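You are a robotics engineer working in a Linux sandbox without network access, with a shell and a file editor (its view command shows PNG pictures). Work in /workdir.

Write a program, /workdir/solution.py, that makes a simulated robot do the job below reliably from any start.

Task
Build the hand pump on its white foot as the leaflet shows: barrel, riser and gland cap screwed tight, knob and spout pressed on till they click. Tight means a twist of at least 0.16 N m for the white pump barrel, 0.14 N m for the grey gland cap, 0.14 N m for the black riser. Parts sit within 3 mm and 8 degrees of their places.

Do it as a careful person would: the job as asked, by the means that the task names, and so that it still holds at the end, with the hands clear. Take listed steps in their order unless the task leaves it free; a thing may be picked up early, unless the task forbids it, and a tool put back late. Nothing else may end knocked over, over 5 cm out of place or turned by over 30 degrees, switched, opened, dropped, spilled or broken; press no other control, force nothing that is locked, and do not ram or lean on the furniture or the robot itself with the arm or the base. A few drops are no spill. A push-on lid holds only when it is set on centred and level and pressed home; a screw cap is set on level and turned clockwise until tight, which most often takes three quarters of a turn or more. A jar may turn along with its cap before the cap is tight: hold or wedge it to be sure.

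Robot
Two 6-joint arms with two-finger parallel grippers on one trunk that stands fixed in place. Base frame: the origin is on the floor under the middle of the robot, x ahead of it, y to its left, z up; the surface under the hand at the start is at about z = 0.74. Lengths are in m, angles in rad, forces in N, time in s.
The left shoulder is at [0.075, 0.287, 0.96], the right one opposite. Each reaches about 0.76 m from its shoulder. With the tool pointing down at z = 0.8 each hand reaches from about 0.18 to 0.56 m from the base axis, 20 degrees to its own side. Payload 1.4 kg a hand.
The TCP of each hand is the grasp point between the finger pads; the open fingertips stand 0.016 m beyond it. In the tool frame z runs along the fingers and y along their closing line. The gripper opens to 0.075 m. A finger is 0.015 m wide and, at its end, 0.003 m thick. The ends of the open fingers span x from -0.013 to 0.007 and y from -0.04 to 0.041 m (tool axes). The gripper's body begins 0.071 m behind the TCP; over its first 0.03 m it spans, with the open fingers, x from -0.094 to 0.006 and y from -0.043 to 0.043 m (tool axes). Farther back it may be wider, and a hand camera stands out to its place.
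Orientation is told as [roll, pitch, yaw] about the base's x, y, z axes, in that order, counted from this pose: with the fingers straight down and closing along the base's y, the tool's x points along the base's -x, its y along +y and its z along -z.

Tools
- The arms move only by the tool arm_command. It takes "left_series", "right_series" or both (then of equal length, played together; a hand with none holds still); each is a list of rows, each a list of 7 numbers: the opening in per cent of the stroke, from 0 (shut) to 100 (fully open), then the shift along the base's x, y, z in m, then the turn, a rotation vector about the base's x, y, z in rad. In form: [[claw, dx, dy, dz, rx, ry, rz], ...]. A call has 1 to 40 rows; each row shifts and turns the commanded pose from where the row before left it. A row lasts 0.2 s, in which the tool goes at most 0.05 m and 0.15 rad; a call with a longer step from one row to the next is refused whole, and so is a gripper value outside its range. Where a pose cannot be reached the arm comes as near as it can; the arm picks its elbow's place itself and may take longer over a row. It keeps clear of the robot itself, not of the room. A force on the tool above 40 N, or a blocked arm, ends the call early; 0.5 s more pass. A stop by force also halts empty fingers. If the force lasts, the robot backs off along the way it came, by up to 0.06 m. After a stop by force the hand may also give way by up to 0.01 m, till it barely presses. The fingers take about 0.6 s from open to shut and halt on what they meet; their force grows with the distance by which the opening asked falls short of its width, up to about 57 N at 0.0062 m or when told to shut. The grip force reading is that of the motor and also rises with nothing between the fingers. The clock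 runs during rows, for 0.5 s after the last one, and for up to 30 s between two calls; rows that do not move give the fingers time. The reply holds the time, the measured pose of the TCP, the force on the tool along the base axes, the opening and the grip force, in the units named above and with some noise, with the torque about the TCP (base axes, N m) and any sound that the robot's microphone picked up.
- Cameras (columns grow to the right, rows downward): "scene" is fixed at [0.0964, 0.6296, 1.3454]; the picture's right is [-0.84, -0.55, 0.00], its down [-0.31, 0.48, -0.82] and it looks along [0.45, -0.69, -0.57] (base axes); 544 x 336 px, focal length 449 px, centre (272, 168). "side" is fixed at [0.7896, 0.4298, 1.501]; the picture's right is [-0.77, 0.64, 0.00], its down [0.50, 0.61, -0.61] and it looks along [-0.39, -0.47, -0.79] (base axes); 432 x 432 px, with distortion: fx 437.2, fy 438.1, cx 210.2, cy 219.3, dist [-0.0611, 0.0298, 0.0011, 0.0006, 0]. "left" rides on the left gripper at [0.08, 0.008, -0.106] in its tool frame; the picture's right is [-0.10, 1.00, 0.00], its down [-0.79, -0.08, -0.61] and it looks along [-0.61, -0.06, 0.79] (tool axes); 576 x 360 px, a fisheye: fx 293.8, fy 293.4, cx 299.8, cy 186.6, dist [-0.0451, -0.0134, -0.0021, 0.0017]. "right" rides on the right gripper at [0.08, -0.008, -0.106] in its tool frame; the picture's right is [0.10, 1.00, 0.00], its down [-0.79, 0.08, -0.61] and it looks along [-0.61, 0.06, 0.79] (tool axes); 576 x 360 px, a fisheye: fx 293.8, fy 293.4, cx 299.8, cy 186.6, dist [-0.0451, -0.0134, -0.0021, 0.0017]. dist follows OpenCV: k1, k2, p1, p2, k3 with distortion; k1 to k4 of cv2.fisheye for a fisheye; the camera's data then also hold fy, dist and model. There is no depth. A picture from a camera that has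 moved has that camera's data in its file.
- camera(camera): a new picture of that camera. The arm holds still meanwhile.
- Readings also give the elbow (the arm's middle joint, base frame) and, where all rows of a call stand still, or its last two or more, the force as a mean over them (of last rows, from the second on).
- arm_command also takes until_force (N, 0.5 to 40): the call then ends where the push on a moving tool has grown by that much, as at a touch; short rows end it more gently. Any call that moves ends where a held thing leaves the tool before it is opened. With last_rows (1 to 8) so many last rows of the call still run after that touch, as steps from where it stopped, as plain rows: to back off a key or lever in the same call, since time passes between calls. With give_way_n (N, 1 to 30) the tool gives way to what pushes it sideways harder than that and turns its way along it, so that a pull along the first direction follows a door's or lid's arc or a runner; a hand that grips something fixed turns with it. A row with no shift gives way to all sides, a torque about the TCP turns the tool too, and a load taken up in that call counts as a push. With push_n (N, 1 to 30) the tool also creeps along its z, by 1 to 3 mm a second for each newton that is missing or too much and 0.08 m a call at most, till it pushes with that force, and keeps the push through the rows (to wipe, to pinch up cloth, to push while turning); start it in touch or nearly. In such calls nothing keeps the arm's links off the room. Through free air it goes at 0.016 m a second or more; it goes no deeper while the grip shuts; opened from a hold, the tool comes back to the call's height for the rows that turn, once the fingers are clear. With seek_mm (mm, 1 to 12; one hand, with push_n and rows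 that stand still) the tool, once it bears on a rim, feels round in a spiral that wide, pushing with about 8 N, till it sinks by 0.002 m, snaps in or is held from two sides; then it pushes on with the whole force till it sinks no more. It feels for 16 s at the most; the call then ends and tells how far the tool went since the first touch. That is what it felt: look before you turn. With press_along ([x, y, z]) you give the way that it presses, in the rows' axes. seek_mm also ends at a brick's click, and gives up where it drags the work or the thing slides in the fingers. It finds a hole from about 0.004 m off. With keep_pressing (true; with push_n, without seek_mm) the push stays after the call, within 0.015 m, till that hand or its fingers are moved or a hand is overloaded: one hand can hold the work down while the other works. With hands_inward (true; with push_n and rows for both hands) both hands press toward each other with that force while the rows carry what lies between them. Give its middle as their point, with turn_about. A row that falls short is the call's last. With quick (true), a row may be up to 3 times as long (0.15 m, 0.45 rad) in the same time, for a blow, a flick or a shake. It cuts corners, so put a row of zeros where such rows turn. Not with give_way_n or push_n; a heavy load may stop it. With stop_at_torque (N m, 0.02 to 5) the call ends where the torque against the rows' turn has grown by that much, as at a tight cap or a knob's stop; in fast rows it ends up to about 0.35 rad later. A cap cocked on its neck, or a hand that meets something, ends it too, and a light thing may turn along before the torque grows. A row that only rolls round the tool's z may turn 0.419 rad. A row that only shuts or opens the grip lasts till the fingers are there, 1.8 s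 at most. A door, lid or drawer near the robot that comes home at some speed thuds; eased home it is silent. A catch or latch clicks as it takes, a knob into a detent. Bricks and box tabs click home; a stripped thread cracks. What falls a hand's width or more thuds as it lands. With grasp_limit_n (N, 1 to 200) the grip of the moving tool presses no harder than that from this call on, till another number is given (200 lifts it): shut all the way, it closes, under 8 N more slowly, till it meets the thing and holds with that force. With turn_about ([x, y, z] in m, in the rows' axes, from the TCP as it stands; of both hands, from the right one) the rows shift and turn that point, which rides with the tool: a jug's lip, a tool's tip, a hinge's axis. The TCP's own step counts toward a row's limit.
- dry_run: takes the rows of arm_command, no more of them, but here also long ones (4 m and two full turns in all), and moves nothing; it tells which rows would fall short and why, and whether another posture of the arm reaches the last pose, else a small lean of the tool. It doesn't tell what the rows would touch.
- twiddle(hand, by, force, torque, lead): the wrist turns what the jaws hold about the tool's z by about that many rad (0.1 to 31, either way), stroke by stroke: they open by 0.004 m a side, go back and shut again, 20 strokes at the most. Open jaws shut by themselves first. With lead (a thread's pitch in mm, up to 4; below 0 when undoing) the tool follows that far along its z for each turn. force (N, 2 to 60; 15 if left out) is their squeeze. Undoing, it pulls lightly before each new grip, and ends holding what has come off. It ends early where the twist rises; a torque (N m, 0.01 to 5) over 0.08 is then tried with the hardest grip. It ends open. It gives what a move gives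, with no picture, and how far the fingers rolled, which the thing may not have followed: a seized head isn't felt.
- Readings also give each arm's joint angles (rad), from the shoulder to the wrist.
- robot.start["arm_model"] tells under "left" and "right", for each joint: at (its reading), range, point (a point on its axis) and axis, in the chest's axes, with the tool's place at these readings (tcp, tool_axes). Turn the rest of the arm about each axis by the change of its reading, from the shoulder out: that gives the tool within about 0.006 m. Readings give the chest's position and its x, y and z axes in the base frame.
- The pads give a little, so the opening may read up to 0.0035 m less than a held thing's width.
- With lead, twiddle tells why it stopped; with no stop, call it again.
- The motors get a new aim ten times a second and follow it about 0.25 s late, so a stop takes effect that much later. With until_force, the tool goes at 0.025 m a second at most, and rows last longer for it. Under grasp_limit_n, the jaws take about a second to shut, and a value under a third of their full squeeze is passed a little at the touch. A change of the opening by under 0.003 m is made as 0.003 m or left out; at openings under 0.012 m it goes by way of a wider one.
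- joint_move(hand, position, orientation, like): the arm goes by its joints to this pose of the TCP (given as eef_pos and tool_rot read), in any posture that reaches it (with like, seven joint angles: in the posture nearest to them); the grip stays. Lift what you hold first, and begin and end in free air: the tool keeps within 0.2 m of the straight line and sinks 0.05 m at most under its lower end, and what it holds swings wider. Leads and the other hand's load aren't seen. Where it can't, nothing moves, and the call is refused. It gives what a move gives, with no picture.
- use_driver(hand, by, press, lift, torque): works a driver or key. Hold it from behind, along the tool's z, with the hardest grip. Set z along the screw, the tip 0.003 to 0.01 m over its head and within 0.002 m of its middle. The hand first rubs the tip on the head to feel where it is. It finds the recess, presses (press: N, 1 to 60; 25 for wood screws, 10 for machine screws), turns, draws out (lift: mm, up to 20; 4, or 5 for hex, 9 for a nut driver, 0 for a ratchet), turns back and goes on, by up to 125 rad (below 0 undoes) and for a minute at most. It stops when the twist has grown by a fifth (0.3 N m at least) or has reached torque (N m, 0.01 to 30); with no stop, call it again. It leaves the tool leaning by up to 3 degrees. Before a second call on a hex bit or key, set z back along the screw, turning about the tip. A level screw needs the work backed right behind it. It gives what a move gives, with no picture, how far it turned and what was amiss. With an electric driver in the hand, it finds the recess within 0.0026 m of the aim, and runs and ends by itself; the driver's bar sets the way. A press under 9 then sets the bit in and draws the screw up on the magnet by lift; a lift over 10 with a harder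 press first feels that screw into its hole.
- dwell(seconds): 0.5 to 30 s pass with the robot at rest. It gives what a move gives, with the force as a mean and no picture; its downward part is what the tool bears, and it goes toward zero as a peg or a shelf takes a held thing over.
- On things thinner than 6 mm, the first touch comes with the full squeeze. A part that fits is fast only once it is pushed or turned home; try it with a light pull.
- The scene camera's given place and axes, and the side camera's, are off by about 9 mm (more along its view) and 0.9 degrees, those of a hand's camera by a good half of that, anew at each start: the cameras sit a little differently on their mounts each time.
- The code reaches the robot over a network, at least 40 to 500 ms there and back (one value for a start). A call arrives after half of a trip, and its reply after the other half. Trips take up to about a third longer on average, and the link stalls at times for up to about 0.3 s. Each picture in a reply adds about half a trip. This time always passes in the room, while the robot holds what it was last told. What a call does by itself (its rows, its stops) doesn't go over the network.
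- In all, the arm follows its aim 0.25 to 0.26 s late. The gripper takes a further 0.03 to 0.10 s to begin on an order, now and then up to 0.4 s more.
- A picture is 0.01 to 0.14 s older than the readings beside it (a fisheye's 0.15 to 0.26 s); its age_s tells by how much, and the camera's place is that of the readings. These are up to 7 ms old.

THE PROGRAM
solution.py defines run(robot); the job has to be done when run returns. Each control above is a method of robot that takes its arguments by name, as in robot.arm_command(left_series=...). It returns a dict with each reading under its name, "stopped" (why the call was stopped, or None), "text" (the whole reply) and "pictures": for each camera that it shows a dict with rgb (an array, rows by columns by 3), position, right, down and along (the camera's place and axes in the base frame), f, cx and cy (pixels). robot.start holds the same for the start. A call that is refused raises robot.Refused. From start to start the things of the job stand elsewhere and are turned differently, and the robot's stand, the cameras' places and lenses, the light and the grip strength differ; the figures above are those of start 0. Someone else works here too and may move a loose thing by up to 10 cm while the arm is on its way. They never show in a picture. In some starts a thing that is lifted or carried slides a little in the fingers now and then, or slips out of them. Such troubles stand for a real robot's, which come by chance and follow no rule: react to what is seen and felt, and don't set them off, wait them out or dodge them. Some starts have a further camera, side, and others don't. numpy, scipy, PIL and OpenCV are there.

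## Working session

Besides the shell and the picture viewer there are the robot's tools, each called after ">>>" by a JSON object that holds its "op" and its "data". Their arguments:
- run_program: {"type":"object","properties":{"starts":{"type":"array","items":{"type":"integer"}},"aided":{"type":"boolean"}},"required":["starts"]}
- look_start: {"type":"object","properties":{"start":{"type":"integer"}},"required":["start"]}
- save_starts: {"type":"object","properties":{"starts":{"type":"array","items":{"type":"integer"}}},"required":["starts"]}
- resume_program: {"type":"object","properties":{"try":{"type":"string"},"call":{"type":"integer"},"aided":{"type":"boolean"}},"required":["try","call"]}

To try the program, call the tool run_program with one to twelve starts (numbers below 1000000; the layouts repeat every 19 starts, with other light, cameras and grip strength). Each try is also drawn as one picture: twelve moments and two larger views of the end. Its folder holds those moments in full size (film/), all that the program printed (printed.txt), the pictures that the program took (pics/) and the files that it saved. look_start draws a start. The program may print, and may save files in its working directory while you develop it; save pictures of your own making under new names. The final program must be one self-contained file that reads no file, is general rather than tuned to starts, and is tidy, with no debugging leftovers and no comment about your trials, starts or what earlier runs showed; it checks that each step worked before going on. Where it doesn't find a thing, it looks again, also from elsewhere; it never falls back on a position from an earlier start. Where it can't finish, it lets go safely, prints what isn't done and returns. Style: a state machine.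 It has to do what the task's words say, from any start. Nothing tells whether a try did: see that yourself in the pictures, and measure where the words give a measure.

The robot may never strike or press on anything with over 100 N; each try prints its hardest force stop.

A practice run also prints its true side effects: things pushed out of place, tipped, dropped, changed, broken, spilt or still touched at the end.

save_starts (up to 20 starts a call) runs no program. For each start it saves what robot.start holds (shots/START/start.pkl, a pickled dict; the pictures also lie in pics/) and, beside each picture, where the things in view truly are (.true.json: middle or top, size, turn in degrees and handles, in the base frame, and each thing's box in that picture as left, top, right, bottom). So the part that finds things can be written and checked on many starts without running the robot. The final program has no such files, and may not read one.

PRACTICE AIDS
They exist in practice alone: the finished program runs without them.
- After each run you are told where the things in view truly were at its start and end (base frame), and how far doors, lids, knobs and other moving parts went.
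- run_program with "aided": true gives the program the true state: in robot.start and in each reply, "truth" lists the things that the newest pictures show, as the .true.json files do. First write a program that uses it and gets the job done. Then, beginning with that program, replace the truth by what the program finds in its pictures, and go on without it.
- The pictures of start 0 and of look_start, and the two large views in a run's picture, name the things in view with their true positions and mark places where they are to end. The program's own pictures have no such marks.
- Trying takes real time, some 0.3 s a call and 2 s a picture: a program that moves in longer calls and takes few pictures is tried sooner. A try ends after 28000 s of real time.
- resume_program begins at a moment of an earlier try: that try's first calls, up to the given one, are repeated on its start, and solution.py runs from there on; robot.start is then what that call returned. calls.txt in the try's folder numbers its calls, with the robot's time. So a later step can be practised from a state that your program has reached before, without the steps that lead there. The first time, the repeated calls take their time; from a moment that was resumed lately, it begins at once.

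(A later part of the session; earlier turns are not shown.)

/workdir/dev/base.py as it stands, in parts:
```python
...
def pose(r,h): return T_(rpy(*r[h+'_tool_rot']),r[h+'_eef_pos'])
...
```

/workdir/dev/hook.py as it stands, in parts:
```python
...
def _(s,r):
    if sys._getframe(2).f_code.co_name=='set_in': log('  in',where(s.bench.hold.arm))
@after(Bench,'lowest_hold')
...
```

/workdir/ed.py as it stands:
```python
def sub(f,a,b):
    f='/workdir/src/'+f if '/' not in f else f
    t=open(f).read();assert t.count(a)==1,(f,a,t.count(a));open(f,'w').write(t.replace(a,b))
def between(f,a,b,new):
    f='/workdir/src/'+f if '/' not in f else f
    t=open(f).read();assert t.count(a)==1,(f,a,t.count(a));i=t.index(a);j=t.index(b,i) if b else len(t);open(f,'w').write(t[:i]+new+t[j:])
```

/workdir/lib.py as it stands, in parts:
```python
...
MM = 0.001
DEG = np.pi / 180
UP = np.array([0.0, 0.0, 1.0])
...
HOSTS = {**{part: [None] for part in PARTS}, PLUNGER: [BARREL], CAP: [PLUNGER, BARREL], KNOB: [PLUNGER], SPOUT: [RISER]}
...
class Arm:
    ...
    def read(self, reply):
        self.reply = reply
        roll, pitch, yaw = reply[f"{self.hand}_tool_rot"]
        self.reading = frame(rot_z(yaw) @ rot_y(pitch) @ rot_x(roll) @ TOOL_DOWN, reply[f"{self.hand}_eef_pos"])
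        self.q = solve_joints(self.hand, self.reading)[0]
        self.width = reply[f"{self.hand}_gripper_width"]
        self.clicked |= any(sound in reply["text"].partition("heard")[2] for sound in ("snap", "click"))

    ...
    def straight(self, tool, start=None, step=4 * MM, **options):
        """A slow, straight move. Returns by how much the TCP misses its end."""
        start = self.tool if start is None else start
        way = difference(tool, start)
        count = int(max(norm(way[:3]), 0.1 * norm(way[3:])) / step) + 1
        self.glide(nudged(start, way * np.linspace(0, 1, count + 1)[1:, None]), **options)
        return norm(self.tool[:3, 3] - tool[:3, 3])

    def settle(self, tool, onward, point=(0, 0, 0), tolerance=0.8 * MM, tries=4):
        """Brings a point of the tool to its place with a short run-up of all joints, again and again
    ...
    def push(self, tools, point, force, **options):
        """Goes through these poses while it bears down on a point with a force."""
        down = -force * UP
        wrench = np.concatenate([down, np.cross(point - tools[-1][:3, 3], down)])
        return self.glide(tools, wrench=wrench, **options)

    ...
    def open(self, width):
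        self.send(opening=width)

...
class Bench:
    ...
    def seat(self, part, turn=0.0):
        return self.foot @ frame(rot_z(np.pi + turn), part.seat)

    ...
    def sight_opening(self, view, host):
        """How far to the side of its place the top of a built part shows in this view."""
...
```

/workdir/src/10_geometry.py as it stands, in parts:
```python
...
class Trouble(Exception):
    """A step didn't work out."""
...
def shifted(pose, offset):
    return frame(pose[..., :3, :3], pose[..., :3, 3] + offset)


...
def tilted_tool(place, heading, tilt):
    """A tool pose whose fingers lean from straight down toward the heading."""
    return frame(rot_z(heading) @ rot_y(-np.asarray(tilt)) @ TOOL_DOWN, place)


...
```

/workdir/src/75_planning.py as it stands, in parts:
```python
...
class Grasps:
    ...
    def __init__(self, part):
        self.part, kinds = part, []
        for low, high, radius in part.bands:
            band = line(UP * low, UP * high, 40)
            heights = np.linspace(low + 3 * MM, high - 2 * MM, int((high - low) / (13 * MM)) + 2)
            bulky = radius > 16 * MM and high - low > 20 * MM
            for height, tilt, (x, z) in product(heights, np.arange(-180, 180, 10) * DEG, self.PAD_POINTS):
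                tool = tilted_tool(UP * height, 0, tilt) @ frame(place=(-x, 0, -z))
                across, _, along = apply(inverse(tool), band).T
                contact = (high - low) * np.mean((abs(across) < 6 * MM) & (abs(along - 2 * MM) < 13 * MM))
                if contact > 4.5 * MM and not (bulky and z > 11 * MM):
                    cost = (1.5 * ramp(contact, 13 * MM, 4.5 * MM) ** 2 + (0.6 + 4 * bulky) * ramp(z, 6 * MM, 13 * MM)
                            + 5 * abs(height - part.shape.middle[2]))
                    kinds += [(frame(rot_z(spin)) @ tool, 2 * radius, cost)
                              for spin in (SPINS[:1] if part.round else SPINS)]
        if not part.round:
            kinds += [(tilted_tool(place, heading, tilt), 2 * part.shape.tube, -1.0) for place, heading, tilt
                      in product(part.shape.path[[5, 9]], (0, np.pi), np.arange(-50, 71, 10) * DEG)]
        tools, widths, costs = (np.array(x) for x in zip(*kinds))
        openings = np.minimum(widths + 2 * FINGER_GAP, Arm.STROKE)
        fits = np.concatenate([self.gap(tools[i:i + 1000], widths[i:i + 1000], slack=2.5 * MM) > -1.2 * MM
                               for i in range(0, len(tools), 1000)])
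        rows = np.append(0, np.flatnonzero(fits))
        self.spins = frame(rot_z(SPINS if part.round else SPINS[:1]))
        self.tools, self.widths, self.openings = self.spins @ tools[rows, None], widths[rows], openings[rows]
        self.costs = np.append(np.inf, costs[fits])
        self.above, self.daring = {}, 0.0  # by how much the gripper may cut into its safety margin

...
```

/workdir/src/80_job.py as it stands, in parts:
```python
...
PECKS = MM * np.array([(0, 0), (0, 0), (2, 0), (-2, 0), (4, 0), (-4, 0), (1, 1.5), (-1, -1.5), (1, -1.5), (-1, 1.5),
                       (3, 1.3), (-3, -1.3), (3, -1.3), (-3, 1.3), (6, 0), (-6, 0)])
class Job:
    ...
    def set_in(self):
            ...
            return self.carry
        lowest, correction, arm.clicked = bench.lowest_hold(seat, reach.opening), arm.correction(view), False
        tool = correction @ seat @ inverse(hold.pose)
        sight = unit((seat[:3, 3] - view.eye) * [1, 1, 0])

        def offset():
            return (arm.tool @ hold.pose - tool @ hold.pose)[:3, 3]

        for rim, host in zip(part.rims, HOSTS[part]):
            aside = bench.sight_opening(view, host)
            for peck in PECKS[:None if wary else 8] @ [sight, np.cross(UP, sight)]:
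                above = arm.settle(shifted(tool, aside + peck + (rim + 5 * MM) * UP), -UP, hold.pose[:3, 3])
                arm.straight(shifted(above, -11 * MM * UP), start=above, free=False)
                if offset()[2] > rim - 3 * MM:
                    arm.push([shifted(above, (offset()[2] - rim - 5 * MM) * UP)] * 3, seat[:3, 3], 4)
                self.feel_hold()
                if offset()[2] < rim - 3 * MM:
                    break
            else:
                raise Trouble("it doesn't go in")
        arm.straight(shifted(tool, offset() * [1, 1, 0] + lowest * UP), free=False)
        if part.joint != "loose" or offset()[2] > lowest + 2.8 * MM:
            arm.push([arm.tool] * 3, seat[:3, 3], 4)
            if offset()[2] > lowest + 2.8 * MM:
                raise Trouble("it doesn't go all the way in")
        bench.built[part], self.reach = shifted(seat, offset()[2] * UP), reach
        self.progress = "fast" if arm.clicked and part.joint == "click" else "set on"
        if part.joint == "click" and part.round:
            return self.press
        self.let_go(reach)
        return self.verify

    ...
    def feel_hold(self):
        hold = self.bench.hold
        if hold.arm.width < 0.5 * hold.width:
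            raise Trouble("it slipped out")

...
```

```bash
cd /workdir && for s in 141 138 134; do echo == $s; awk '/CK 8/{f=1} f{print}' runs/040_start$s/log.txt | grep -v "straight" | cut -c1-130 | sed 's/  */ /g'; done
```

```text
== 141
[734] CK 8
[734] APPROACH spout |r t70 z43 ->seat
[740] settle [ 1.7 1. -1.6] 
[744] TROUBLE the fingers didn't get round it
[744] RECOVER spout 
[747] APPROACH spout |r t80 z59 ->seat
[752] settle [ 1.5 -0.4 -2.3] 
[757] grip 38 11.5 32.1
[759] hold 0.392 [-3.3 0.2 -0.3 -4.5 -7. 0.3] foot [True]
[759] SET_IN spout |r t73 z58 ->seat
[764] hold 0.554 [ 2.1 -0.4 -2.1 -0.5 9.3 2.1] foot [False, True]
[764] SET_IN spout |r t83 z60 ->seat
[769] hold 0.586 [-0.5 -0.1 0.9 2.2 -0.5 0.6] foot [False, True]
[769] lowest 2
[769] opening [-0.88 -0.2 ]
[772] settle [0.8 0.3 0.8] [-0.2 0. 88.1] [ 0.2 -0.3]
[774] push 4 [ 0.3 -1.4 80.1] [-0.1 0.1] [2.3 2.9 1.1]
[774] in [ 0.3 -1.4 80.1] [-0.1 0.1]
[775] settle [ 0.6 -0.5 -1.1] [ 0.3 -0.7 86.2] [0.4 0. ]
[776] in [ 0.2 -0. 79. ] [-0.5 -0.5]
[778] push 4 [-0.4 -0.6 67. ] [ 0.2 -0. ] [2. 0.2 3.4]
[781] VERIFY spout 
[782] built 0.65 127 [ 1.5 0.4 65.6] [-2.2 -0.6] yaw -163
[784] built 0.60 276 [ 1.3 0.5 66.9] [-2.2 -0.8] yaw -162
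[784] SWIVEL spout 
[788] stroke right tilt 2 arc -18 w 11 op 34 z 145
[789] grip 38 11 32.6
[791] tw 1 3
[794] VERIFY spout 
[795] built 0.67 98 [-0.5 0.3 69.7] [-1.6 -0.7] yaw 178
[797] built 0.63 221 [ 0.6 -0.2 64.1] [-2.3 0.5] yaw 179
[797] NOTE it isn't home
[797] PRESS spout 
[801] stroke right tilt 0 arc -1 w 11 op 34 z 146
[802] grip 200 10.8 54.8
[803] SOUND heard: snap
[803] push 10 [ 0.7 -0.9 14.7]
[806] VERIFY spout 
[807] built 0.72 95 [ 0. 0.1 66.6] [ 0. -0.] yaw 174
[809] built 0.68 222 [-0.1 -0.1 66.3] [0.2 0.2] yaw 174
[809] FINISH spout 
[810] END todo 0
[810] cpu 123 rss 571
== 138
[694] CK 8
[694] APPROACH spout |r t120 z44 ->93(0.36,0.08) |l t90 z50 ->seat
[702] settle [ 1.8 0.7 14.9] 
[703] STOP ["right hand out of reach, approached as far as the arm can: row 1 (row 1: the arm can't take that pose from this pos
[709] grip 38 10.7 33.6
[711] hold 0.718 [-0.5 -0.1 1.1 0.3 0.2 1.4] foot [True]
[711] SET_DOWN spout |r t120 z43 ->93(0.36,0.08) |l t90 z50 ->seat
[713] hold 0.631 [ 0.2 -0. -0.2 -0.1 0.3 0.2] foot [True]
[719] APPROACH spout |l t90 z50 ->seat
[728] grip 38 11 34.8
[730] hold 0.542 [-0.5 -0.3 -0.2 -3.2 0.6 1.4] foot [True]
[730] SET_IN spout |l t91 z50 ->seat
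[736] hold 0.498 [ 1.3 -0.6 -2.3 1.3 1.1 0.4] foot [False, True]
[736] SET_IN spout |l t92 z51 ->seat
[741] hold 0.497 [-0.5 0. 0.9 -1. -0.4 -0.1] foot [False, True]
[741] lowest 2
[741] opening [-0.51 0.27]
[743] settle [ 0.8 -0.5 -1.3] [ 0.3 -0.2 86. ] [ 0.1 -0. ]
[745] push 4 [-0.9 0.1 79.4] [-0. -0.3] [ 4. -3.1 1.6]
[745] in [-0.9 0.1 79.4] [-0. -0.3]
[748] settle [-0.2 0.9 -0.8] [-0.7 1.2 86.5] [ 0. -0.]
[749] in [ 0.1 -0. 79.2] [-0.5 0.3]
[751] push 4 [ 1.7 -0.7 78.7] [-1.4 1. ] [-3.2 4.1 6.4]
[751] TROUBLE it doesn't go all the way in
[751] RECOVER spout 
[754] hold 0.536 [ 0.9 -0. -1.5 0.9 1. 0.8] foot [False]
[754] SET_IN spout |l t93 z52 ->seat
[759] hold 0.542 [-0.6 0. 0.6 0.6 -1.1 -0.5] foot [False, True]
[759] lowest 2
[759] opening [-0.62 0.46]
[763] settle [ 0.2 -1.2 0.3] [-0.4 -0.8 87.6] [0. 0.]
[764] in [-0.6 0.2 76. ] [ 0.1 -0.2]
[766] push 4 [-0.2 -0.6 66.4] [-0.5 0.3] [-2.7 2.5 5.7]
[769] VERIFY spout 
[770] built 0.69 127 [-1. -1.7 67.1] [-0. 2.2] yaw 92
[773] built 0.65 280 [-0.6 -1.4 68.4] [0.5 2.2] yaw 94
[773] SWIVEL spout 
[779] settle [ 0.7 0.1 -0.9] 
[780] stroke left tilt 52 arc 86 w 11 op 22 z 153
[781] grip 38 11 34.8
[787] tw -8 -8 -8 -1 -5 -11
[790] VERIFY spout 
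[791] built 0.65 130 [ 2. 1.6 67. ] [-1.7 -0.1] yaw 180
[793] built 0.66 267 [ 1.6 1.4 67.2] [-1.7 -0.1] yaw -180
[793] NOTE it isn't home
[793] PRESS spout 
[799] settle [ 1.5 -0.1 -1.4] 
[800] stroke right tilt 30 arc -1 w 11 op 34 z 146
[801] grip 200 11 55.1
[802] push 10 [-2.3 -0.3 10.3]
[803] push 15 [ 1. 1.7 10.7]
[804] SOUND heard: snap
[804] push 20 [ 3.3 2.7 12.4]
[807] VERIFY spout 
[808] built 0.60 91 [ 0. -0.7 65.5] [0. 1.2] yaw -179
[810] built 0.61 210 [ 0.2 -0.5 65. ] [0.1 1. ] yaw -179
[810] FINISH spout 
[811] END todo 0
[811] cpu 145 rss 640
== 134
[800] CK 8
[800] APPROACH spout |l t110 z44 ->93(0.41,0.28) |l t90 z50 ->seat
[807] grip 38 10.8 33.4
[809] hold 0.589 [ 0.2 -0.5 -1.1 -2. 0.9 1.5] foot [True]
[809] SET_DOWN spout |l t111 z45 ->93(0.41,0.28) |l t90 z50 ->seat
[811] hold 0.513 [-0.3 0.2 0.3 0.7 -0.4 -0.1] foot [True]
[817] APPROACH spout |l t90 z50 ->seat
[821] settle [-0.6 0.4 0.8] 
[825] grip 38 10.8 33.5
[827] hold 0.501 [ 0.1 -0.8 -1.7 -2.3 0.8 1. ] foot [True]
[827] SET_IN spout |l t91 z49 ->seat
[832] hold 0.581 [ 0.2 -0.2 0.1 -1.3 1.1 0.3] foot [False, True]
[832] lowest 2
[832] opening [-1.22 -0.44]
[835] settle [ 0.7 -0.5 -1.1] [-0.5 -1. 86.2] [ 0.1 -0.3]
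[837] push 4 [-1. -1.5 79.1] [ 0.5 -0.2] [ 4.7 -0.9 0.8]
[837] in [-1. -1.5 79.1] [ 0.5 -0.2]
[839] push 4 [ 0.6 -0.8 78.5] [-1.1 -0.1] [-2. 1. 4.4]
[839] TROUBLE it doesn't go all the way in
[839] RECOVER spout 
[842] hold 0.628 [-0.3 0. 0.1 0.3 -1.6 0. ] foot [False]
[842] SET_IN spout |l t90 z49 ->seat
[847] hold 0.558 [ 0.6 0.1 -0.8 0.1 0.8 0.2] foot [False, True]
[847] lowest 2
[847] opening [-0.84 -0.12]
[850] settle [-0.9 -0.4 -0.1] [-1.8 -0.5 87.2] [ 0. -0.1]
[852] push 4 [-1.3 -0.6 78.2] [ 0. -0.3] [0.9 1.4 1.3]
[852] in [-1.3 -0.6 78.2] [ 0. -0.3]
[854] push 4 [ 0.4 -1.7 78.2] [-1.3 0.7] [-4. 2.8 5.9]
[854] TROUBLE it doesn't go all the way in
[854] RECOVER spout 
[857] hold 0.618 [-0.5 -0. 0.7 0.1 -0.8 -0.2] foot [False]
[857] SET_IN spout |l t90 z49 ->seat
[862] hold 0.61 [ 0.5 -0. -0.4 -0.7 0.9 0.2] foot [False, True]
[862] lowest 2
[862] opening [-1.09 -0.08]
[864] settle [ 0.1 -1. -0.2] [-1. -1.1 87.1] [-0.2 0. ]
[865] in [ 0. -0.5 78.9] [-0.6 0.2]
[867] push 4 [ 0.4 -0.9 66.3] [-0.1 -0.1] [-4. 2.8 5.3]
[870] VERIFY spout 
[871] built 0.73 125 [ 0.2 -1.7 67. ] [-1.6 2.1] yaw 104
[873] built 0.74 219 [ 0.6 -1.2 66.7] [-0.8 2.2] yaw 105
[873] SWIVEL spout 
[878] settle [-0.8 -1.3 -3.5] 
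[879] stroke left tilt 42 arc 75 w 11 op 28 z 151
[880] grip 38 11.3 35.4
[886] tw -9 -5 -3 -3 -7 -8
[889] VERIFY spout 
[890] built 0.64 119 [ 0.7 0.7 67.2] [-1.7 0.4] yaw -179
[892] built 0.68 210 [ 0.7 0.5 67.3] [-1.7 0.3] yaw -179
[892] NOTE it isn't home
[892] PRESS spout 
[897] stroke left tilt 40 arc -1 w 11 op 34 z 153
[898] grip 200 11 57.7
[899] push 10 [ 1.6 -1.3 7.9]
[900] push 15 [0.8 0.6 9.2]
[901] STOP stopped in row 4 (left hand): the arm was blocked; the commanded pose is now the measured one
[901] SOUND heard: snap
[902] push 20 [1.7 0.6 0.8]
[905] VERIFY spout 
[906] built 0.59 77 [ 0. 0.9 60.4] [-0.3 -1.6] yaw 175
[908] built 0.67 212 [-0.4 1. 62.8] [-0.1 -1.8] yaw 176
[908] FINISH spout 
[909] END todo 0
[909] cpu 148 rss 645
```

```bash
cd /workdir && cat > dev/sp.py <<'E'
# spout headings: before the press, the press grasp, after it
import sys,glob,re
for r in sys.argv[1:]:
  for f in sorted(glob.glob('/workdir/runs/%s*/log.txt'%r)):
    t=open(f).read()
    if 'CK 8' not in t: continue
    o=[]
    for l in t.split('CK 8')[-1].split('\n'):
        l=re.sub(' +',' ',l)
        if ' built ' in l: o.append('%+d'%((int(l.split('yaw')[1]))%360-180))
        elif ' stroke ' in l and 'tilt' in l: w=l.split();o.append('(%s t%s a%s z%s)'%(w[2][0],w[4],w[6],w[-1]))
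        elif 'PRESS' in l: o.append('P')
        elif 'SWIVEL' in l: o.append('S')
        elif 'snap' in l: o.append('*')
        elif ' push ' in l and int(l.split()[2])>4: o.append('f'+l.split()[2])
    print(f.split('/')[-2],' '.join(o)[:200])
E
python dev/sp.py 031 032 033 034 035 037 040; echo; awk '/CK 4/{f=1} /CK 5/{f=0} f{print}' runs/040_start141/log.txt | grep -v "straight" | cut -c1-170 | sed 's/  */ /g' | head -40
```

```text
031_start4 -76 -74 S (r t70 a74 z118) -18 -19 S (r t41 a19 z119) -5 -4 S (r t42 a4 z120) -2 -2 P (r t40 a-1 z123) f10 f15 f20 * f25 -3 -3
032_start11 +93 +89 S (r t32 a-102 z120) -2 +5 S (l t21 a-6 z120) +7 +7 S (l t22 a-9 z121) -8 -3 P (l t20 a-1 z121) f10 -2 -2
032_start12 -2 +0 P (l t10 a-1 z115) * f10 +12 +11
032_start15 +11 +13 S (l t12 a-15 z114) +0 -15 S (l t12 a17 z114) -5 -6
032_start16 -2 -1 P (r t20 a-1 z121) f10 * f15 +2 +2
032_start17 
032_start18 +15 +15 S (l t12 a-18 z113) +10 +10 S (l t12 a-12 z117) -1 -1 P (l t20 a-1 z121) f10 -2 -2
033_start17 
035_start1 -71 -69 S (l t42 a69 z152) -21 -21 S (l t32 a21 z151) -3 -3 P (l t40 a-1 z153) f10 f15 * f20 -3 -3
035_start2 -162 -14 +94 -86
035_start5 -89 -90 S (r t70 a90 z118) -38 -38 S (l t51 a38 z152) -25 -25 S (r t32 a25 z145) -2 -1 P (r t30 a-1 z146) f10 * f15 +3 +3
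035_start7 +1 +0 P (r t10 a-1 z153) * f10 +2 +3
035_start8 -3 -3 P (r t0 a-1 z146) * f10 -5 -5
035_start9 -2 -1 P (l t20 a-1 z153) * f10 -1 -2
037_start2 +4 +0 P (r t0 a-1 z145) * f10 +1 +1
037_start48 +14 +14 S (r t12 a-14 z152) +3 +3 P (r t10 a-1 z153) f10 * f15 +4 +3
037_start50 +0 +1 P (l t10 a-1 z153) * f10 -3 -3
037_start51 -107 -108 S (r t59 a81 z116) -42 -39 S (l t51 a39 z150) -1 +0 P (r t30 a-1 z146) f10 f15 * f20 +5 +5
037_start52 -10 +2 P (l t20 a-1 z146) f10 * f15 +0 -1
037_start53 +0 +1 P -1 +1 P +0 +0 P (l t10 a-1 z153) * f10 -4 -5
040_start131 +3 +1 P (r t10 a-1 z153) * f10 +2 +3
040_start132 -5 -2 P (l t20 a-1 z153) * f10 -3 -3
040_start134 -76 -75 S (l t42 a75 z151) +1 +1 P (l t40 a-1 z153) f10 f15 * f20 -5 -4
040_start135 +2 +2 P (r t0 a-1 z146) f10 f15 * f20 +0 +0
040_start138 -88 -86 S (l t52 a86 z153) +0 +0 P (r t30 a-1 z146) f10 f15 * f20 +1 +1
040_start141 +17 +18 S (r t2 a-18 z145) -2 -1 P (r t0 a-1 z146) * f10 -6 -6

[328] CK 4
[328] APPROACH riser |r t70 z44 ->seat
[333] settle [0.1 1.2 0.2] 
[337] grip 38 25.4 32.9
[339] hold 0.842 [-0. 0.2 -0.2 -0.1 -3.8 0. ] foot [True]
[339] SET_IN riser |r t65 z42 ->seat
[341] hold 0.843 [-0.1 0.1 0. 0.1 -0.9 -0.1] foot [True]
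[341] lowest 8
[342] settle [ 0.6 -0.5 0.9] [ 0.3 0.8 49.7] [-0.4 0. ]
[344] push 4 [-0.8 0.7 42.8] [0.1 0. ] [ 2.3 -0.3 1.5]
[344] in [-0.8 0.7 42.8] [0.1 0. ]
[345] settle [0.6 0.6 1.8] [-0.4 1.5 50.6] [-0. -0.2]
[347] push 4 [-0.9 -0.4 38.2] [0.1 1. ] [ 3. 1.3 -2.3]
[347] in [-0.9 -0.4 38.2] [0.1 1. ]
[349] push 4 [-0.3 -0.3 38.3] [-0.1 0.4] [1.6 0.3 6.1]
[352] VERIFY riser 
[353] built 0.84 102 [ 0. 0.1 37.8] [ 0.2 -1.1] yaw 75
[355] built 0.82 228 [-0.1 -0.1 38.3] [ 0.2 -0.3] yaw 76
[355] SCREW riser 
[359] stroke right tilt 10 arc -105 w 26 op 49 z 87
[366] tw 1 7 4 2 3 6 3
[375] tw 2 9 5 2 8 9 7
[379] STOP stopped in row 2 (right hand): the held thing left the tool; the commanded pose is now the measured one
[387] tw 8 6 7 5 6 9 7
[392] STOP stopped in row 6 (right hand): the held thing left the tool; the commanded pose is now the measured one
[393] tw 
[393] TROUBLE the hand was stopped in a stroke
[393] RECOVER riser 
[396] VERIFY riser 
[397] built 0.78 117 [ 0.1 -0.2 36.7] [ 0.2 -0. ] yaw 75
[399] built 0.80 237 [-0. -0.3 36.8] [ 0.3 -0. ] yaw 73
[399] NOTE it isn't home
[399] SCREW riser 
[403] stroke right tilt 10 arc -105 w 26 op 49 z 86
[410] tw 2 2 4 2 2 4 0
[419] tw 8 2 8 7 10 6 6
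[430] tw 4 5 10 8 5 7 3
[441] tw 6 8 5 4 6 8 7
[452] tw 5 3 6 9 6 5 7
[463] tw 3 3 6 6 7 8 10
```

```bash
cd /workdir && cat > e.py <<'E'
from ed import *
between('80_job.py','''        for rim, host in zip(part.rims, HOSTS[part]):''','''        bench.built[part], self.reach = shifted(seat''','''        def passes(rim, aside):
            above = arm.settle(shifted(tool, aside + (rim + 5 * MM) * UP), -UP, hold.pose[:3, 3])
            arm.straight(shifted(above, -11 * MM * UP), start=above, free=False)
            if offset()[2] > rim - 3 * MM:
                arm.push([shifted(above, (offset()[2] - rim - 5 * MM) * UP)] * 3, seat[:3, 3], 4)
            self.feel_hold()
            return offset()[2] < rim - 3 * MM and (rim > part.rims[-1] or goes_home(rim))

        def goes_home(rim):
            arm.straight(shifted(tool, offset() * [1, 1, 0] + lowest * UP), free=False)
            if part.joint != "loose" or offset()[2] > lowest + 2.8 * MM:
                arm.push([arm.tool] * 3, seat[:3, 3], 4)
            if offset()[2] <= lowest + 2.8 * MM:
                return True
            if offset()[2] < rim - 5.5 * MM or part.joint == "loose":
                raise Trouble("it doesn't go all the way in")
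            arm.straight(shifted(arm.tool, 7 * MM * UP), free=False)
            return False

        pecks = PECKS[:None if wary else 8] @ [sight, np.cross(UP, sight)]
        for rim, host in zip(part.rims, HOSTS[part]):
            middle = bench.sight_opening(view, host)
            if not any(passes(rim, middle + peck) for peck in pecks):
                raise Trouble("it doesn't go in")
''')
sub('75_planning.py','''            kinds += [(tilted_tool(place, heading, tilt), 2 * part.shape.tube, -1.0) for place, heading, tilt
                      in product(part.shape.path[[5, 9]], (0, np.pi), np.arange(-50, 71, 10) * DEG)]
''','''            kinds += [(tilted_tool(part.shape.path[index], heading, tilt), 2 * part.shape.tube, cost)
                      for index, cost in ((5, -0.7), (9, -1.1))
                      for heading, tilt in product((0, np.pi), np.arange(-50, 71, 10) * DEG)]
''')
E
python e.py && python build.py && sed -i "s/if sys._getframe(2).f_code.co_name=='set_in'/if sys._getframe(2).f_code.co_name in('set_in','passes')/" dev/hook.py && python -c "import lib" && for s in 141; do awk '/CK 0/{f=1} /CK 1/{f=0} f{print}' runs/040_start$s/log.txt | head -8| cut -c1-170 | sed 's/  */ /g'; done;  awk '/CK 3f/{f=1} /CK 4/{f=0} f{print}' runs/040_start134/log.txt | head -28| cut -c1-150 | sed 's/  */ /g'
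```

```text
[56] CK 0
[56] APPROACH strainer |r t40 z17 ->seat
[58] TROUBLE no grasp takes it to its place
[58] RECOVER strainer 
[64] hunt green strainer 0.78 [663.08 -62.75 750.81]
[64] APPROACH strainer |r t40 z15 ->seat
[68] settle [-0.1 -0. -0.1] 
[72] grip 38 28.6 34.9
[155] CK 3f
[155] APPROACH barrel |l t100 z26 ->93(0.49,0.43) |l t80 z57 ->seat
[160] settle [-0.8 -2.3 -0.3] 
[163] straight [2.2 0.8 3.8]
[164] straight [1.9 1.2 3.9]
[165] grip 38 45.8 33.7
[166] straight [-1.5 -2.5 -4.5]
[167] hold 0.648 [-0.4 -2.8 1.9 -5.3 -5.2 3.8] foot [True]
[167] SET_DOWN barrel |l t96 z23 ->93(0.49,0.43) |l t80 z57 ->seat
[169] hold 0.706 [ 0.3 -0.1 -0.5 0.1 -0.3 0.1] foot [False]
[175] APPROACH barrel |l t80 z57 ->seat
[180] settle [ 0.7 0.5 -1. ] 
[183] straight [ 9.1 -1.6 13.3]
[184] straight [11.8 -1.6 13.1]
[184] TROUBLE the fingers didn't get round it
[184] RECOVER barrel 
[187] straight [ 0.3 1.6 -2.6]
[187] APPROACH barrel |l t80 z57 ->seat
[189] APPROACH barrel |l t100 z71 ->93(0.44,0.44) |l t70 z42 ->seat
[194] settle [0.1 0.2 0.4] 
[197] straight [-2. -1.5 -1.2]
[199] grip 38 43 33.2
[200] straight [-1.4 -0.1 -3.8]
[201] hold 0.685 [ 0.5 0.3 0.7 -4.5 0.2 1.7] foot [False]
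[201] SET_DOWN barrel |l t101 z71 ->93(0.44,0.44) |l t70 z42 ->seat
[203] hold 0.687 [-0. 0. -0.3 0.8 0. -0.3] foot [False]
[209] APPROACH barrel |l t70 z42 ->seat
[215] settle [-0.1 -1.8 -0.3] 
```

>>> {"op": "run_program", "data": {"starts": [140,142,143,145,146,148]}}

```text
start 140: the program ran to its end; ended at 1581 s after 711 calls; force stops 0; side effects: none; picture: runs/041_start140/film.png
truly, at the start (base frame, m): green strainer middle [0.336, 0.142, 0.751], turned -60.0 degrees; red inlet valve middle [0.492, -0.273, 0.751], turned 139.0 degrees; yellow outlet valve middle [0.496, -0.22, 0.751], turned 95.0 degrees; pump plunger middle [0.446, 0.142, 0.782], turned 13.0 degrees; white pump barrel middle [0.532, 0.225, 0.764], turned -169.0 degrees; black riser middle [0.591, 0.005, 0.757], turned -103.0 degrees; grey gland cap middle [0.605, -0.104, 0.749], turned -161.0 degrees; blue pump knob middle [0.594, 0.101, 0.753], turned 176.0 degrees; swivel spout middle [0.354, -0.232, 0.748], turned -77.0 degrees; black dust cap middle [0.405, -0.415, 0.75], turned -90.0 degrees; round charger middle [0.485, -0.42, 0.757], turned -90.0 degrees; red blade fuse middle [0.385, -0.497, 0.754], turned -90.0 degrees; battery voltmeter middle [0.56, -0.42, 0.754], turned -90.0 degrees
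truly, at the end (base frame, m): green strainer middle [0.489, 0.02, 0.781], turned -60.0 degrees; red inlet valve middle [0.49, 0.02, 0.79], turned 168.0 degrees; pump plunger middle [0.491, 0.019, 0.853], turned 10.0 degrees; white pump barrel middle [0.49, 0.02, 0.813], turned 76.0 degrees; black riser middle [0.49, -0.065, 0.796], turned -90.0 degrees; grey gland cap middle [0.49, 0.02, 0.852], turned -149.0 degrees; blue pump knob middle [0.49, 0.02, 0.896], turned 161.0 degrees; swivel spout middle [0.469, -0.065, 0.854], turned -89.0 degrees; black dust cap middle [0.405, -0.415, 0.75], turned -90.0 degrees; red blade fuse middle [0.385, -0.497, 0.754], turned -90.0 degrees; round charger middle [0.485, -0.42, 0.757], turned -90.0 degrees; blue blade fuse middle [0.385, -0.545, 0.754], turned -90.0 degrees; battery voltmeter middle [0.56, -0.42, 0.754], turned -90.0 degrees; orange blade fuse middle [0.385, -0.593, 0.754], turned -90.0 degrees; switch panel fascia middle [0.52, -0.63, 0.782], turned -90.0 degrees; cable cleat middle [0.12, 0.641, 1.209], turned -70.0 degrees

start 142: the program ran to its end; ended at 1788 s after 746 calls; force stops 0; side effects: none; picture: runs/041_start142/film.png
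truly, at the start (base frame, m): green strainer middle [0.391, 0.133, 0.751], turned 96.0 degrees; red inlet valve middle [0.629, -0.108, 0.751], turned -143.0 degrees; yellow outlet valve middle [0.379, 0.191, 0.751], turned -105.0 degrees; pump plunger middle [0.505, 0.33, 0.782], turned -65.0 degrees; white pump barrel middle [0.569, 0.052, 0.764], turned 92.0 degrees; black riser middle [0.334, -0.162, 0.757], turned -120.0 degrees; grey gland cap middle [0.405, 0.277, 0.749], turned -166.0 degrees; blue pump knob middle [0.573, 0.379, 0.753], turned -156.0 degrees; swivel spout middle [0.523, -0.106, 0.748], turned -63.0 degrees; red blade fuse middle [0.385, -0.397, 0.754], turned -90.0 degrees; blue blade fuse middle [0.385, -0.445, 0.754], turned -90.0 degrees; orange blade fuse middle [0.385, -0.493, 0.754], turned -90.0 degrees; black dust cap middle [0.405, -0.315, 0.75], turned -90.0 degrees; round charger middle [0.485, -0.32, 0.757], turned -90.0 degrees; switch panel fascia middle [0.52, -0.53, 0.782], turned -90.0 degrees; battery voltmeter middle [0.56, -0.32, 0.754], turned -90.0 degrees
truly, at the end (base frame, m): green strainer middle [0.489, 0.12, 0.781], turned 66.0 degrees; red inlet valve middle [0.489, 0.12, 0.79], turned -114.0 degrees; yellow outlet valve middle [0.49, 0.035, 0.782], turned -160.0 degrees; pump plunger middle [0.491, 0.119, 0.853], turned -101.0 degrees; white pump barrel middle [0.49, 0.12, 0.813], turned 60.0 degrees; black riser middle [0.49, 0.035, 0.796], turned -71.0 degrees; grey gland cap middle [0.49, 0.12, 0.852], turned -170.0 degrees; blue pump knob middle [0.49, 0.12, 0.896], turned 159.0 degrees; swivel spout middle [0.469, 0.035, 0.854], turned -91.0 degrees; red blade fuse middle [0.385, -0.397, 0.754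], turned -90.0 degrees; blue blade fuse middle [0.385, -0.445, 0.754], turned -90.0 degrees; black dust cap middle [0.405, -0.315, 0.75], turned -90.0 degrees; orange blade fuse middle [0.385, -0.493, 0.754], turned -90.0 degrees; round charger middle [0.485, -0.32, 0.757], turned -90.0 degrees; switch panel fascia middle [0.52, -0.53, 0.782], turned -90.0 degrees; battery voltmeter middle [0.56, -0.32, 0.754], turned -90.0 degrees

start 143: the program ran to its end; ended at 1263 s after 419 calls; force stops 0; side effects: pump barrel on the floor; pump leaflet is still touched; picture: runs/041_start143/film.png
truly, at the start (base frame, m): green strainer middle [0.478, 0.181, 0.751], turned -125.0 degrees; red inlet valve middle [0.361, -0.202, 0.751], turned 127.0 degrees; yellow outlet valve middle [0.566, -0.277, 0.751], turned -45.0 degrees; pump plunger middle [0.631, -0.072, 0.782], turned 137.0 degrees; white pump barrel middle [0.652, 0.088, 0.764], turned -28.0 degrees; black riser middle [0.535, 0.004, 0.757], turned 93.0 degrees; grey gland cap middle [0.373, -0.046, 0.749], turned -130.0 degrees; blue pump knob middle [0.406, 0.045, 0.753], turned 102.0 degrees; swivel spout middle [0.578, -0.108, 0.748], turned -99.0 degrees; black dust cap middle [0.405, -0.515, 0.75], turned -90.0 degrees; round charger middle [0.485, -0.52, 0.757], turned -90.0 degrees; battery voltmeter middle [0.56, -0.52, 0.754], turned -90.0 degrees
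truly, at the end (base frame, m): green strainer middle [0.49, -0.08, 0.781], turned -172.0 degrees; red inlet valve middle [0.49, -0.079, 0.79], turned 67.0 degrees; yellow outlet valve middle [0.49, -0.165, 0.782], turned 47.0 degrees; pump plunger middle [0.631, -0.072, 0.782], turned 137.0 degrees; white pump barrel middle [0.804, 0.184, 0.024], turned 8.0 degrees; black riser middle [0.535, 0.004, 0.757], turned 93.0 degrees; grey gland cap middle [0.373, -0.046, 0.749], turned -130.0 degrees; blue pump knob middle [0.406, 0.04, 0.753], turned 104.0 degrees; swivel spout middle [0.578, -0.108, 0.748], turned -99.0 degrees; battery voltmeter middle [0.56, -0.52, 0.754], turned -90.0 degrees; leaflet middle [0.828, -0.222, 0.873], turned -94.0 degrees; round charger middle [0.485, -0.52, 0.757], turned -90.0 degrees; leaflet middle [0.779, -0.7, 0.873], turned -90.0 degrees; black dust cap middle [0.405, -0.515, 0.75], turned -90.0 degrees; switch panel fascia middle [0.52, -0.73, 0.782], turned -90.0 degrees

start 145: the program ran to its end; ended at 1763 s after 755 calls; force stops 0; side effects: none; picture: runs/041_start145/film.png
truly, at the start (base frame, m): green strainer middle [0.326, 0.199, 0.751], turned -123.0 degrees; red inlet valve middle [0.37, 0.047, 0.751], turned -2.0 degrees; yellow outlet valve middle [0.371, 0.116, 0.751], turned -24.0 degrees; pump plunger middle [0.413, 0.238, 0.782], turned 143.0 degrees; white pump barrel middle [0.462, 0.379, 0.764], turned -176.0 degrees; black riser middle [0.536, -0.032, 0.757], turned -177.0 degrees; grey gland cap middle [0.521, 0.305, 0.749], turned -8.0 degrees; blue pump knob middle [0.604, 0.268, 0.753], turned 113.0 degrees; swivel spout middle [0.547, -0.166, 0.748], turned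 5.0 degrees; black dust cap middle [0.405, -0.265, 0.75], turned -90.0 degrees; round charger middle [0.485, -0.27, 0.757], turned -90.0 degrees; red blade fuse middle [0.385, -0.347, 0.754], turned -90.0 degrees; battery voltmeter middle [0.56, -0.27, 0.754], turned -90.0 degrees; blue blade fuse middle [0.385, -0.395, 0.754], turned -90.0 degrees
truly, at the end (base frame, m): green strainer middle [0.489, 0.17, 0.781], turned -120.0 degrees; pump plunger middle [0.49, 0.17, 0.853], turned 149.0 degrees; white pump barrel middle [0.49, 0.17, 0.813], turned 75.0 degrees; black riser middle [0.49, 0.085, 0.796], turned -137.0 degrees; grey gland cap middle [0.49, 0.17, 0.852], turned -23.0 degrees; blue pump knob middle [0.49, 0.17, 0.896], turned 98.0 degrees; swivel spout middle [0.469, 0.086, 0.854], turned -92.0 degrees; blue blade fuse middle [0.385, -0.395, 0.754], turned -90.0 degrees; red blade fuse middle [0.385, -0.347, 0.754], turned -90.0 degrees; orange blade fuse middle [0.385, -0.443, 0.754], turned -90.0 degrees; black dust cap middle [0.405, -0.265, 0.75], turned -90.0 degrees; round charger middle [0.485, -0.27, 0.757], turned -90.0 degrees; switch panel fascia middle [0.52, -0.48, 0.782], turned -90.0 degrees; battery voltmeter middle [0.56, -0.27, 0.754], turned -90.0 degrees

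start 146: the program ran to its end; ended at 1897 s after 784 calls; force stops 0; side effects: none; picture: runs/041_start146/film.png
truly, at the start (base frame, m): green strainer middle [0.534, -0.209, 0.751], turned 112.0 degrees; red inlet valve middle [0.654, -0.075, 0.751], turned -120.0 degrees; yellow outlet valve middle [0.578, -0.365, 0.751], turned 70.0 degrees; pump plunger middle [0.451, -0.042, 0.782], turned -66.0 degrees; white pump barrel middle [0.65, 0.079, 0.764], turned -102.0 degrees; black riser middle [0.612, -0.205, 0.757], turned 148.0 degrees; grey gland cap middle [0.5, 0.167, 0.749], turned -91.0 degrees; blue pump knob middle [0.453, 0.238, 0.753], turned 27.0 degrees; swivel spout middle [0.368, -0.313, 0.746], turned 117.0 degrees; black dust cap middle [0.455, -0.415, 0.75], turned -90.0 degrees; red blade fuse middle [0.435, -0.497, 0.754], turned -90.0 degrees; round charger middle [0.535, -0.42, 0.757], turned -90.0 degrees; blue blade fuse middle [0.435, -0.545, 0.754], turned -90.0 degrees; battery voltmeter middle [0.61, -0.42, 0.754], turned -90.0 degrees; orange blade fuse middle [0.435, -0.593, 0.754], turned -90.0 degrees
truly, at the end (base frame, m): green strainer middle [0.539, 0.02, 0.781], turned 125.0 degrees; red inlet valve middle [0.54, 0.02, 0.79], turned -108.0 degrees; yellow outlet valve middle [0.54, -0.065, 0.782], turned 114.0 degrees; pump plunger middle [0.54, 0.02, 0.853], turned -51.0 degrees; white pump barrel middle [0.54, 0.02, 0.813], turned 126.0 degrees; black riser middle [0.54, -0.065, 0.796], turned -93.0 degrees; grey gland cap middle [0.54, 0.02, 0.852], turned -107.0 degrees; blue pump knob middle [0.54, 0.02, 0.896], turned 11.0 degrees; swivel spout middle [0.519, -0.066, 0.854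], turned -87.0 degrees; black dust cap middle [0.455, -0.415, 0.75], turned -90.0 degrees; red blade fuse middle [0.435, -0.497, 0.754], turned -90.0 degrees; blue blade fuse middle [0.435, -0.545, 0.754], turned -90.0 degrees; round charger middle [0.535, -0.42, 0.757], turned -90.0 degrees; orange blade fuse middle [0.435, -0.593, 0.754], turned -90.0 degrees; battery voltmeter middle [0.61, -0.42, 0.754], turned -90.0 degrees; switch panel fascia middle [0.57, -0.63, 0.782], turned -90.0 degrees

start 148: the program ran to its end; ended at 1825 s after 765 calls; force stops 0; side effects: none; picture: runs/041_start148/film.png
truly, at the start (base frame, m): green strainer middle [0.505, 0.284, 0.751], turned 20.0 degrees; red inlet valve middle [0.582, 0.044, 0.751], turned -175.0 degrees; yellow outlet valve middle [0.331, 0.031, 0.751], turned 40.0 degrees; pump plunger middle [0.349, 0.105, 0.782], turned -158.0 degrees; white pump barrel middle [0.612, 0.308, 0.764], turned 168.0 degrees; black riser middle [0.588, 0.129, 0.757], turned 77.0 degrees; grey gland cap middle [0.523, 0.409, 0.749], turned -70.0 degrees; blue pump knob middle [0.443, 0.284, 0.753], turned -12.0 degrees; swivel spout middle [0.638, -0.077, 0.748], turned 119.0 degrees; black dust cap middle [0.405, -0.265, 0.75], turned -90.0 degrees; round charger middle [0.485, -0.27, 0.757], turned -90.0 degrees; red blade fuse middle [0.385, -0.347, 0.754], turned -90.0 degrees; battery voltmeter middle [0.56, -0.27, 0.754], turned -90.0 degrees; blue blade fuse middle [0.385, -0.395, 0.754], turned -90.0 degrees
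truly, at the end (base frame, m): green strainer middle [0.489, 0.169, 0.781], turned 0.0 degrees; red inlet valve middle [0.489, 0.169, 0.79], turned -159.0 degrees; yellow outlet valve middle [0.491, 0.085, 0.782], turned -25.0 degrees; pump plunger middle [0.49, 0.17, 0.853], turned -144.0 degrees; white pump barrel middle [0.49, 0.17, 0.813], turned -120.0 degrees; black riser middle [0.49, 0.085, 0.796], turned -150.0 degrees; grey gland cap middle [0.49, 0.17, 0.852], turned -102.0 degrees; blue pump knob middle [0.49, 0.17, 0.896], turned -25.0 degrees; swivel spout middle [0.469, 0.085, 0.854], turned -91.0 degrees; red blade fuse middle [0.385, -0.347, 0.754], turned -90.0 degrees; blue blade fuse middle [0.385, -0.395, 0.754], turned -90.0 degrees; orange blade fuse middle [0.385, -0.443, 0.754], turned -90.0 degrees; black dust cap middle [0.405, -0.265, 0.75], turned -90.0 degrees; round charger middle [0.485, -0.27, 0.757], turned -90.0 degrees; switch panel fascia middle [0.52, -0.48, 0.782], turned -90.0 degrees; battery voltmeter middle [0.56, -0.27, 0.754], turned -90.0 degrees
```

```bash
cd /workdir && python dev/sm.py 041 | cut -c1-900; python dev/sp.py 041
```

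```text
041_start140 .73 .83 .79 .81 .83 .67 .70 .64 .52 #0 p1 #1 p1 #2 p1 #3a #3b #3c #3d #3e #3f p1 s12 #4 p1 s12 #5 p1 #6 p2 s12 #7 p1 *snap #8 p1 *snap END todo 0
041_start142 .74 .76 .77 .73 .75 .73 .69 .59 .53 #0 p1 #1 p1 #2 p1 #3a #3b #3c #3d #3e #3f [125 no grasp takes it to its pla] hunt:barrel 0.75 [132 no grasp takes it to its pla] hunt:barrel 0.78 p1 s12 #4 p1 s12 #5 p1 #6 p2 s12 #7 p2 *snap #8 p1 *snap END todo 0
041_start143 .75 .84 .74 .82 .73 .69 .64 .51 #0 p1 #1 p1 #2 p1 #3a #3b #3c #3d #3e hunt:riser 0.50 #3f dn <167 the held thing left t> [168 the arm was stopped on its w] *thud hunt:barrel 0.48 [236 no grasp takes it to its pla] hunt:barrel 0.50 [319 it moved away] [330 it moved away] [342 the fingers didn't get round] [347 it is no longer there] hunt:barrel 0.43 [402 no grasp takes it to its pla] hunt:barrel 0.56 [419 the fingers didn't get round] END todo 6
041_start145 .73 .77 .81 .82 .81 .70 .70 .69 .53 #0 p1 #1 dn p1 #2 p1 #3a #3b #3c #3d #3e #3f p2 s12 #4 p1 s12 #5 p1 #6 p2 s12 #7 p1 *snap #8 dn p1 *snap END todo 0
041_start146 .78 .78 .70 .82 .72 .64 .65 .67 .52 #0 p1 #1 p1 #2 p1 #3a #3b #3c #3d #3e #3f dn p1 s12 #4 p1 s12 #5 p1 #6 p2 s12 #7 p1 b b *snap #8 dn p1 swivel s1 [754 it isn't home] swivel s1 [768 it isn't home] *snap END todo 0
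041_start148 .76 .85 .72 .82 .77 .70 .65 .66 #0 [65 it moved away] [70 it is no longer there] hunt:strainer 0.68 p1 #1 p1 #2 p1 #3a hunt:spout 0.51 #3b #3c #3d #3e #3f p1 s12 #4 p2 s12 #5 p1 #6 p6 s12 #7 p1 *snap #8 dn p1 *snap END todo 0
041_start140 +0 +1 P (r t10 a-1 z153) * f10 +1 +1
041_start142 -4 +0 P (l t20 a-1 z153) * f10 -2 -2
041_start145 +0 +0 P (l t10 a-1 z153) * f10 -3 -3
041_start146 -76 -74 S (l t42 a59 z152) -18 -18 S (r t32 a18 z152) +1 +2 P (r t30 a-1 z153) f10 * f15 +2 +3
041_start148 -1 +1 P (l t10 a-1 z153) * f10 -2 -2
```

```bash
cd /workdir && awk '/CK 3e/{f=1} f{print}' runs/041_start143/log.txt | cut -c1-190 | sed 's/  */ /g' | head -70; sed -n 155,170p runs/041_start143/calls.txt | tr '\n' ';'
```

```text
[129] CK 3e
[135] hunt black riser 0.50 [513. 6.3 756.97]
[135] CK 3f
[135] APPROACH barrel |l t140 z59 ->93(0.33,0.16) |l t80 z55 ->seat
[141] settle [-0.4 1.7 -1.4] 
[145] grip 38 42.9 33.5
[146] straight [-0. -0.8 -4. ]
[147] hold 0.669 [-0. -0. 0.3 0.4 -0. 0.3] foot [False]
[147] SET_DOWN barrel |l t140 z60 ->93(0.33,0.16) |l t80 z55 ->seat
[149] hold 0.673 [-0. 0.2 -0.1 -0.3 -0.3 -0.3] foot [True]
[150] straight [-0.9 -1.8 1.6]
[155] straight [ 2.4 0.6 -0.3]
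[155] APPROACH barrel |l t80 z55 ->seat
[160] settle [0.3 0.9 0.9] 
[164] grip 38 41.9 33.8
[165] straight [-1.3 0.6 -2.2]
[166] hold 0.824 [-0.3 0.1 0.6 0.3 -0.7 -0.5] foot [False]
[166] SET_IN barrel |l t79 z52 ->seat
[167] STOP stopped in row 5 (left hand): the held thing left the tool; the commanded pose is now the measured one
[168] TROUBLE the arm was stopped on its way
[168] RECOVER barrel 
[169] SOUND heard: thud, thud
[236] hunt white barrel 0.48 [ 676.12 -523.7 763.55]
[236] TROUBLE no grasp takes it to its place
[236] RECOVER barrel 
[312] hunt white barrel 0.50 [ 666.41 -380.53 767.61]
[312] APPROACH barrel |r t70 z22 ->seat
[317] settle [-0.2 -1.3 1. ] 
[319] TROUBLE it moved away
[319] RECOVER barrel 
[322] straight [ 2.6 3.2 -0.8]
[322] APPROACH barrel |r t90 z36 ->93(0.46,-0.40) |r t70 z42 ->seat
[328] settle [ 1.4 0.8 -0.8] 
[329] straight [1.2 2.9 0.3]
[330] TROUBLE it moved away
[330] RECOVER barrel 
[333] straight [ 1.6 3.1 -0.5]
[333] APPROACH barrel |r t90 z47 ->93(0.46,-0.40) |r t70 z42 ->seat
[338] settle [-1.4 1.4 0.1] 
[341] straight [10.2 0.9 16.2]
[342] straight [ 7.8 0.5 12.1]
[342] TROUBLE the fingers didn't get round it
[342] RECOVER barrel 
[345] APPROACH barrel |r t70 z22 ->seat
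[347] TROUBLE it is no longer there
[347] RECOVER barrel 
[402] hunt white barrel 0.43 [ 680. -527.99 754.85]
[402] TROUBLE no grasp takes it to its place
[402] RECOVER barrel 
[412] hunt white barrel 0.56 [ 702.76 -390.51 791.48]
[412] APPROACH barrel |r t-100 z49 ->93(0.49,-0.25) |r t70 z42 ->seat
[416] straight [-0.4 -3.9 -0.8]
[418] straight [ 2.5 -5.5 8.4]
[419] straight [ 2.9 -6. 7.5]
[419] TROUBLE the fingers didn't get round it
[419] END todo 6
[419] cpu 248 rss 673
155 400.8 s arm_command;156 409.6 s arm_command;157 409.8 s camera;158 412.0 s arm_command;159 414.5 s arm_command;160 417.0 s arm_command;161 419.4 s arm_command;162 419.7 s camera;163 422.3 s arm_command;164 424.3 s arm_command;165 426.7 s arm_command;166 426.9 s camera;167 430.8 s arm_command;168 431.7 s joint_move;169 433.4 s arm_command;170 434.9 s arm_command;
```

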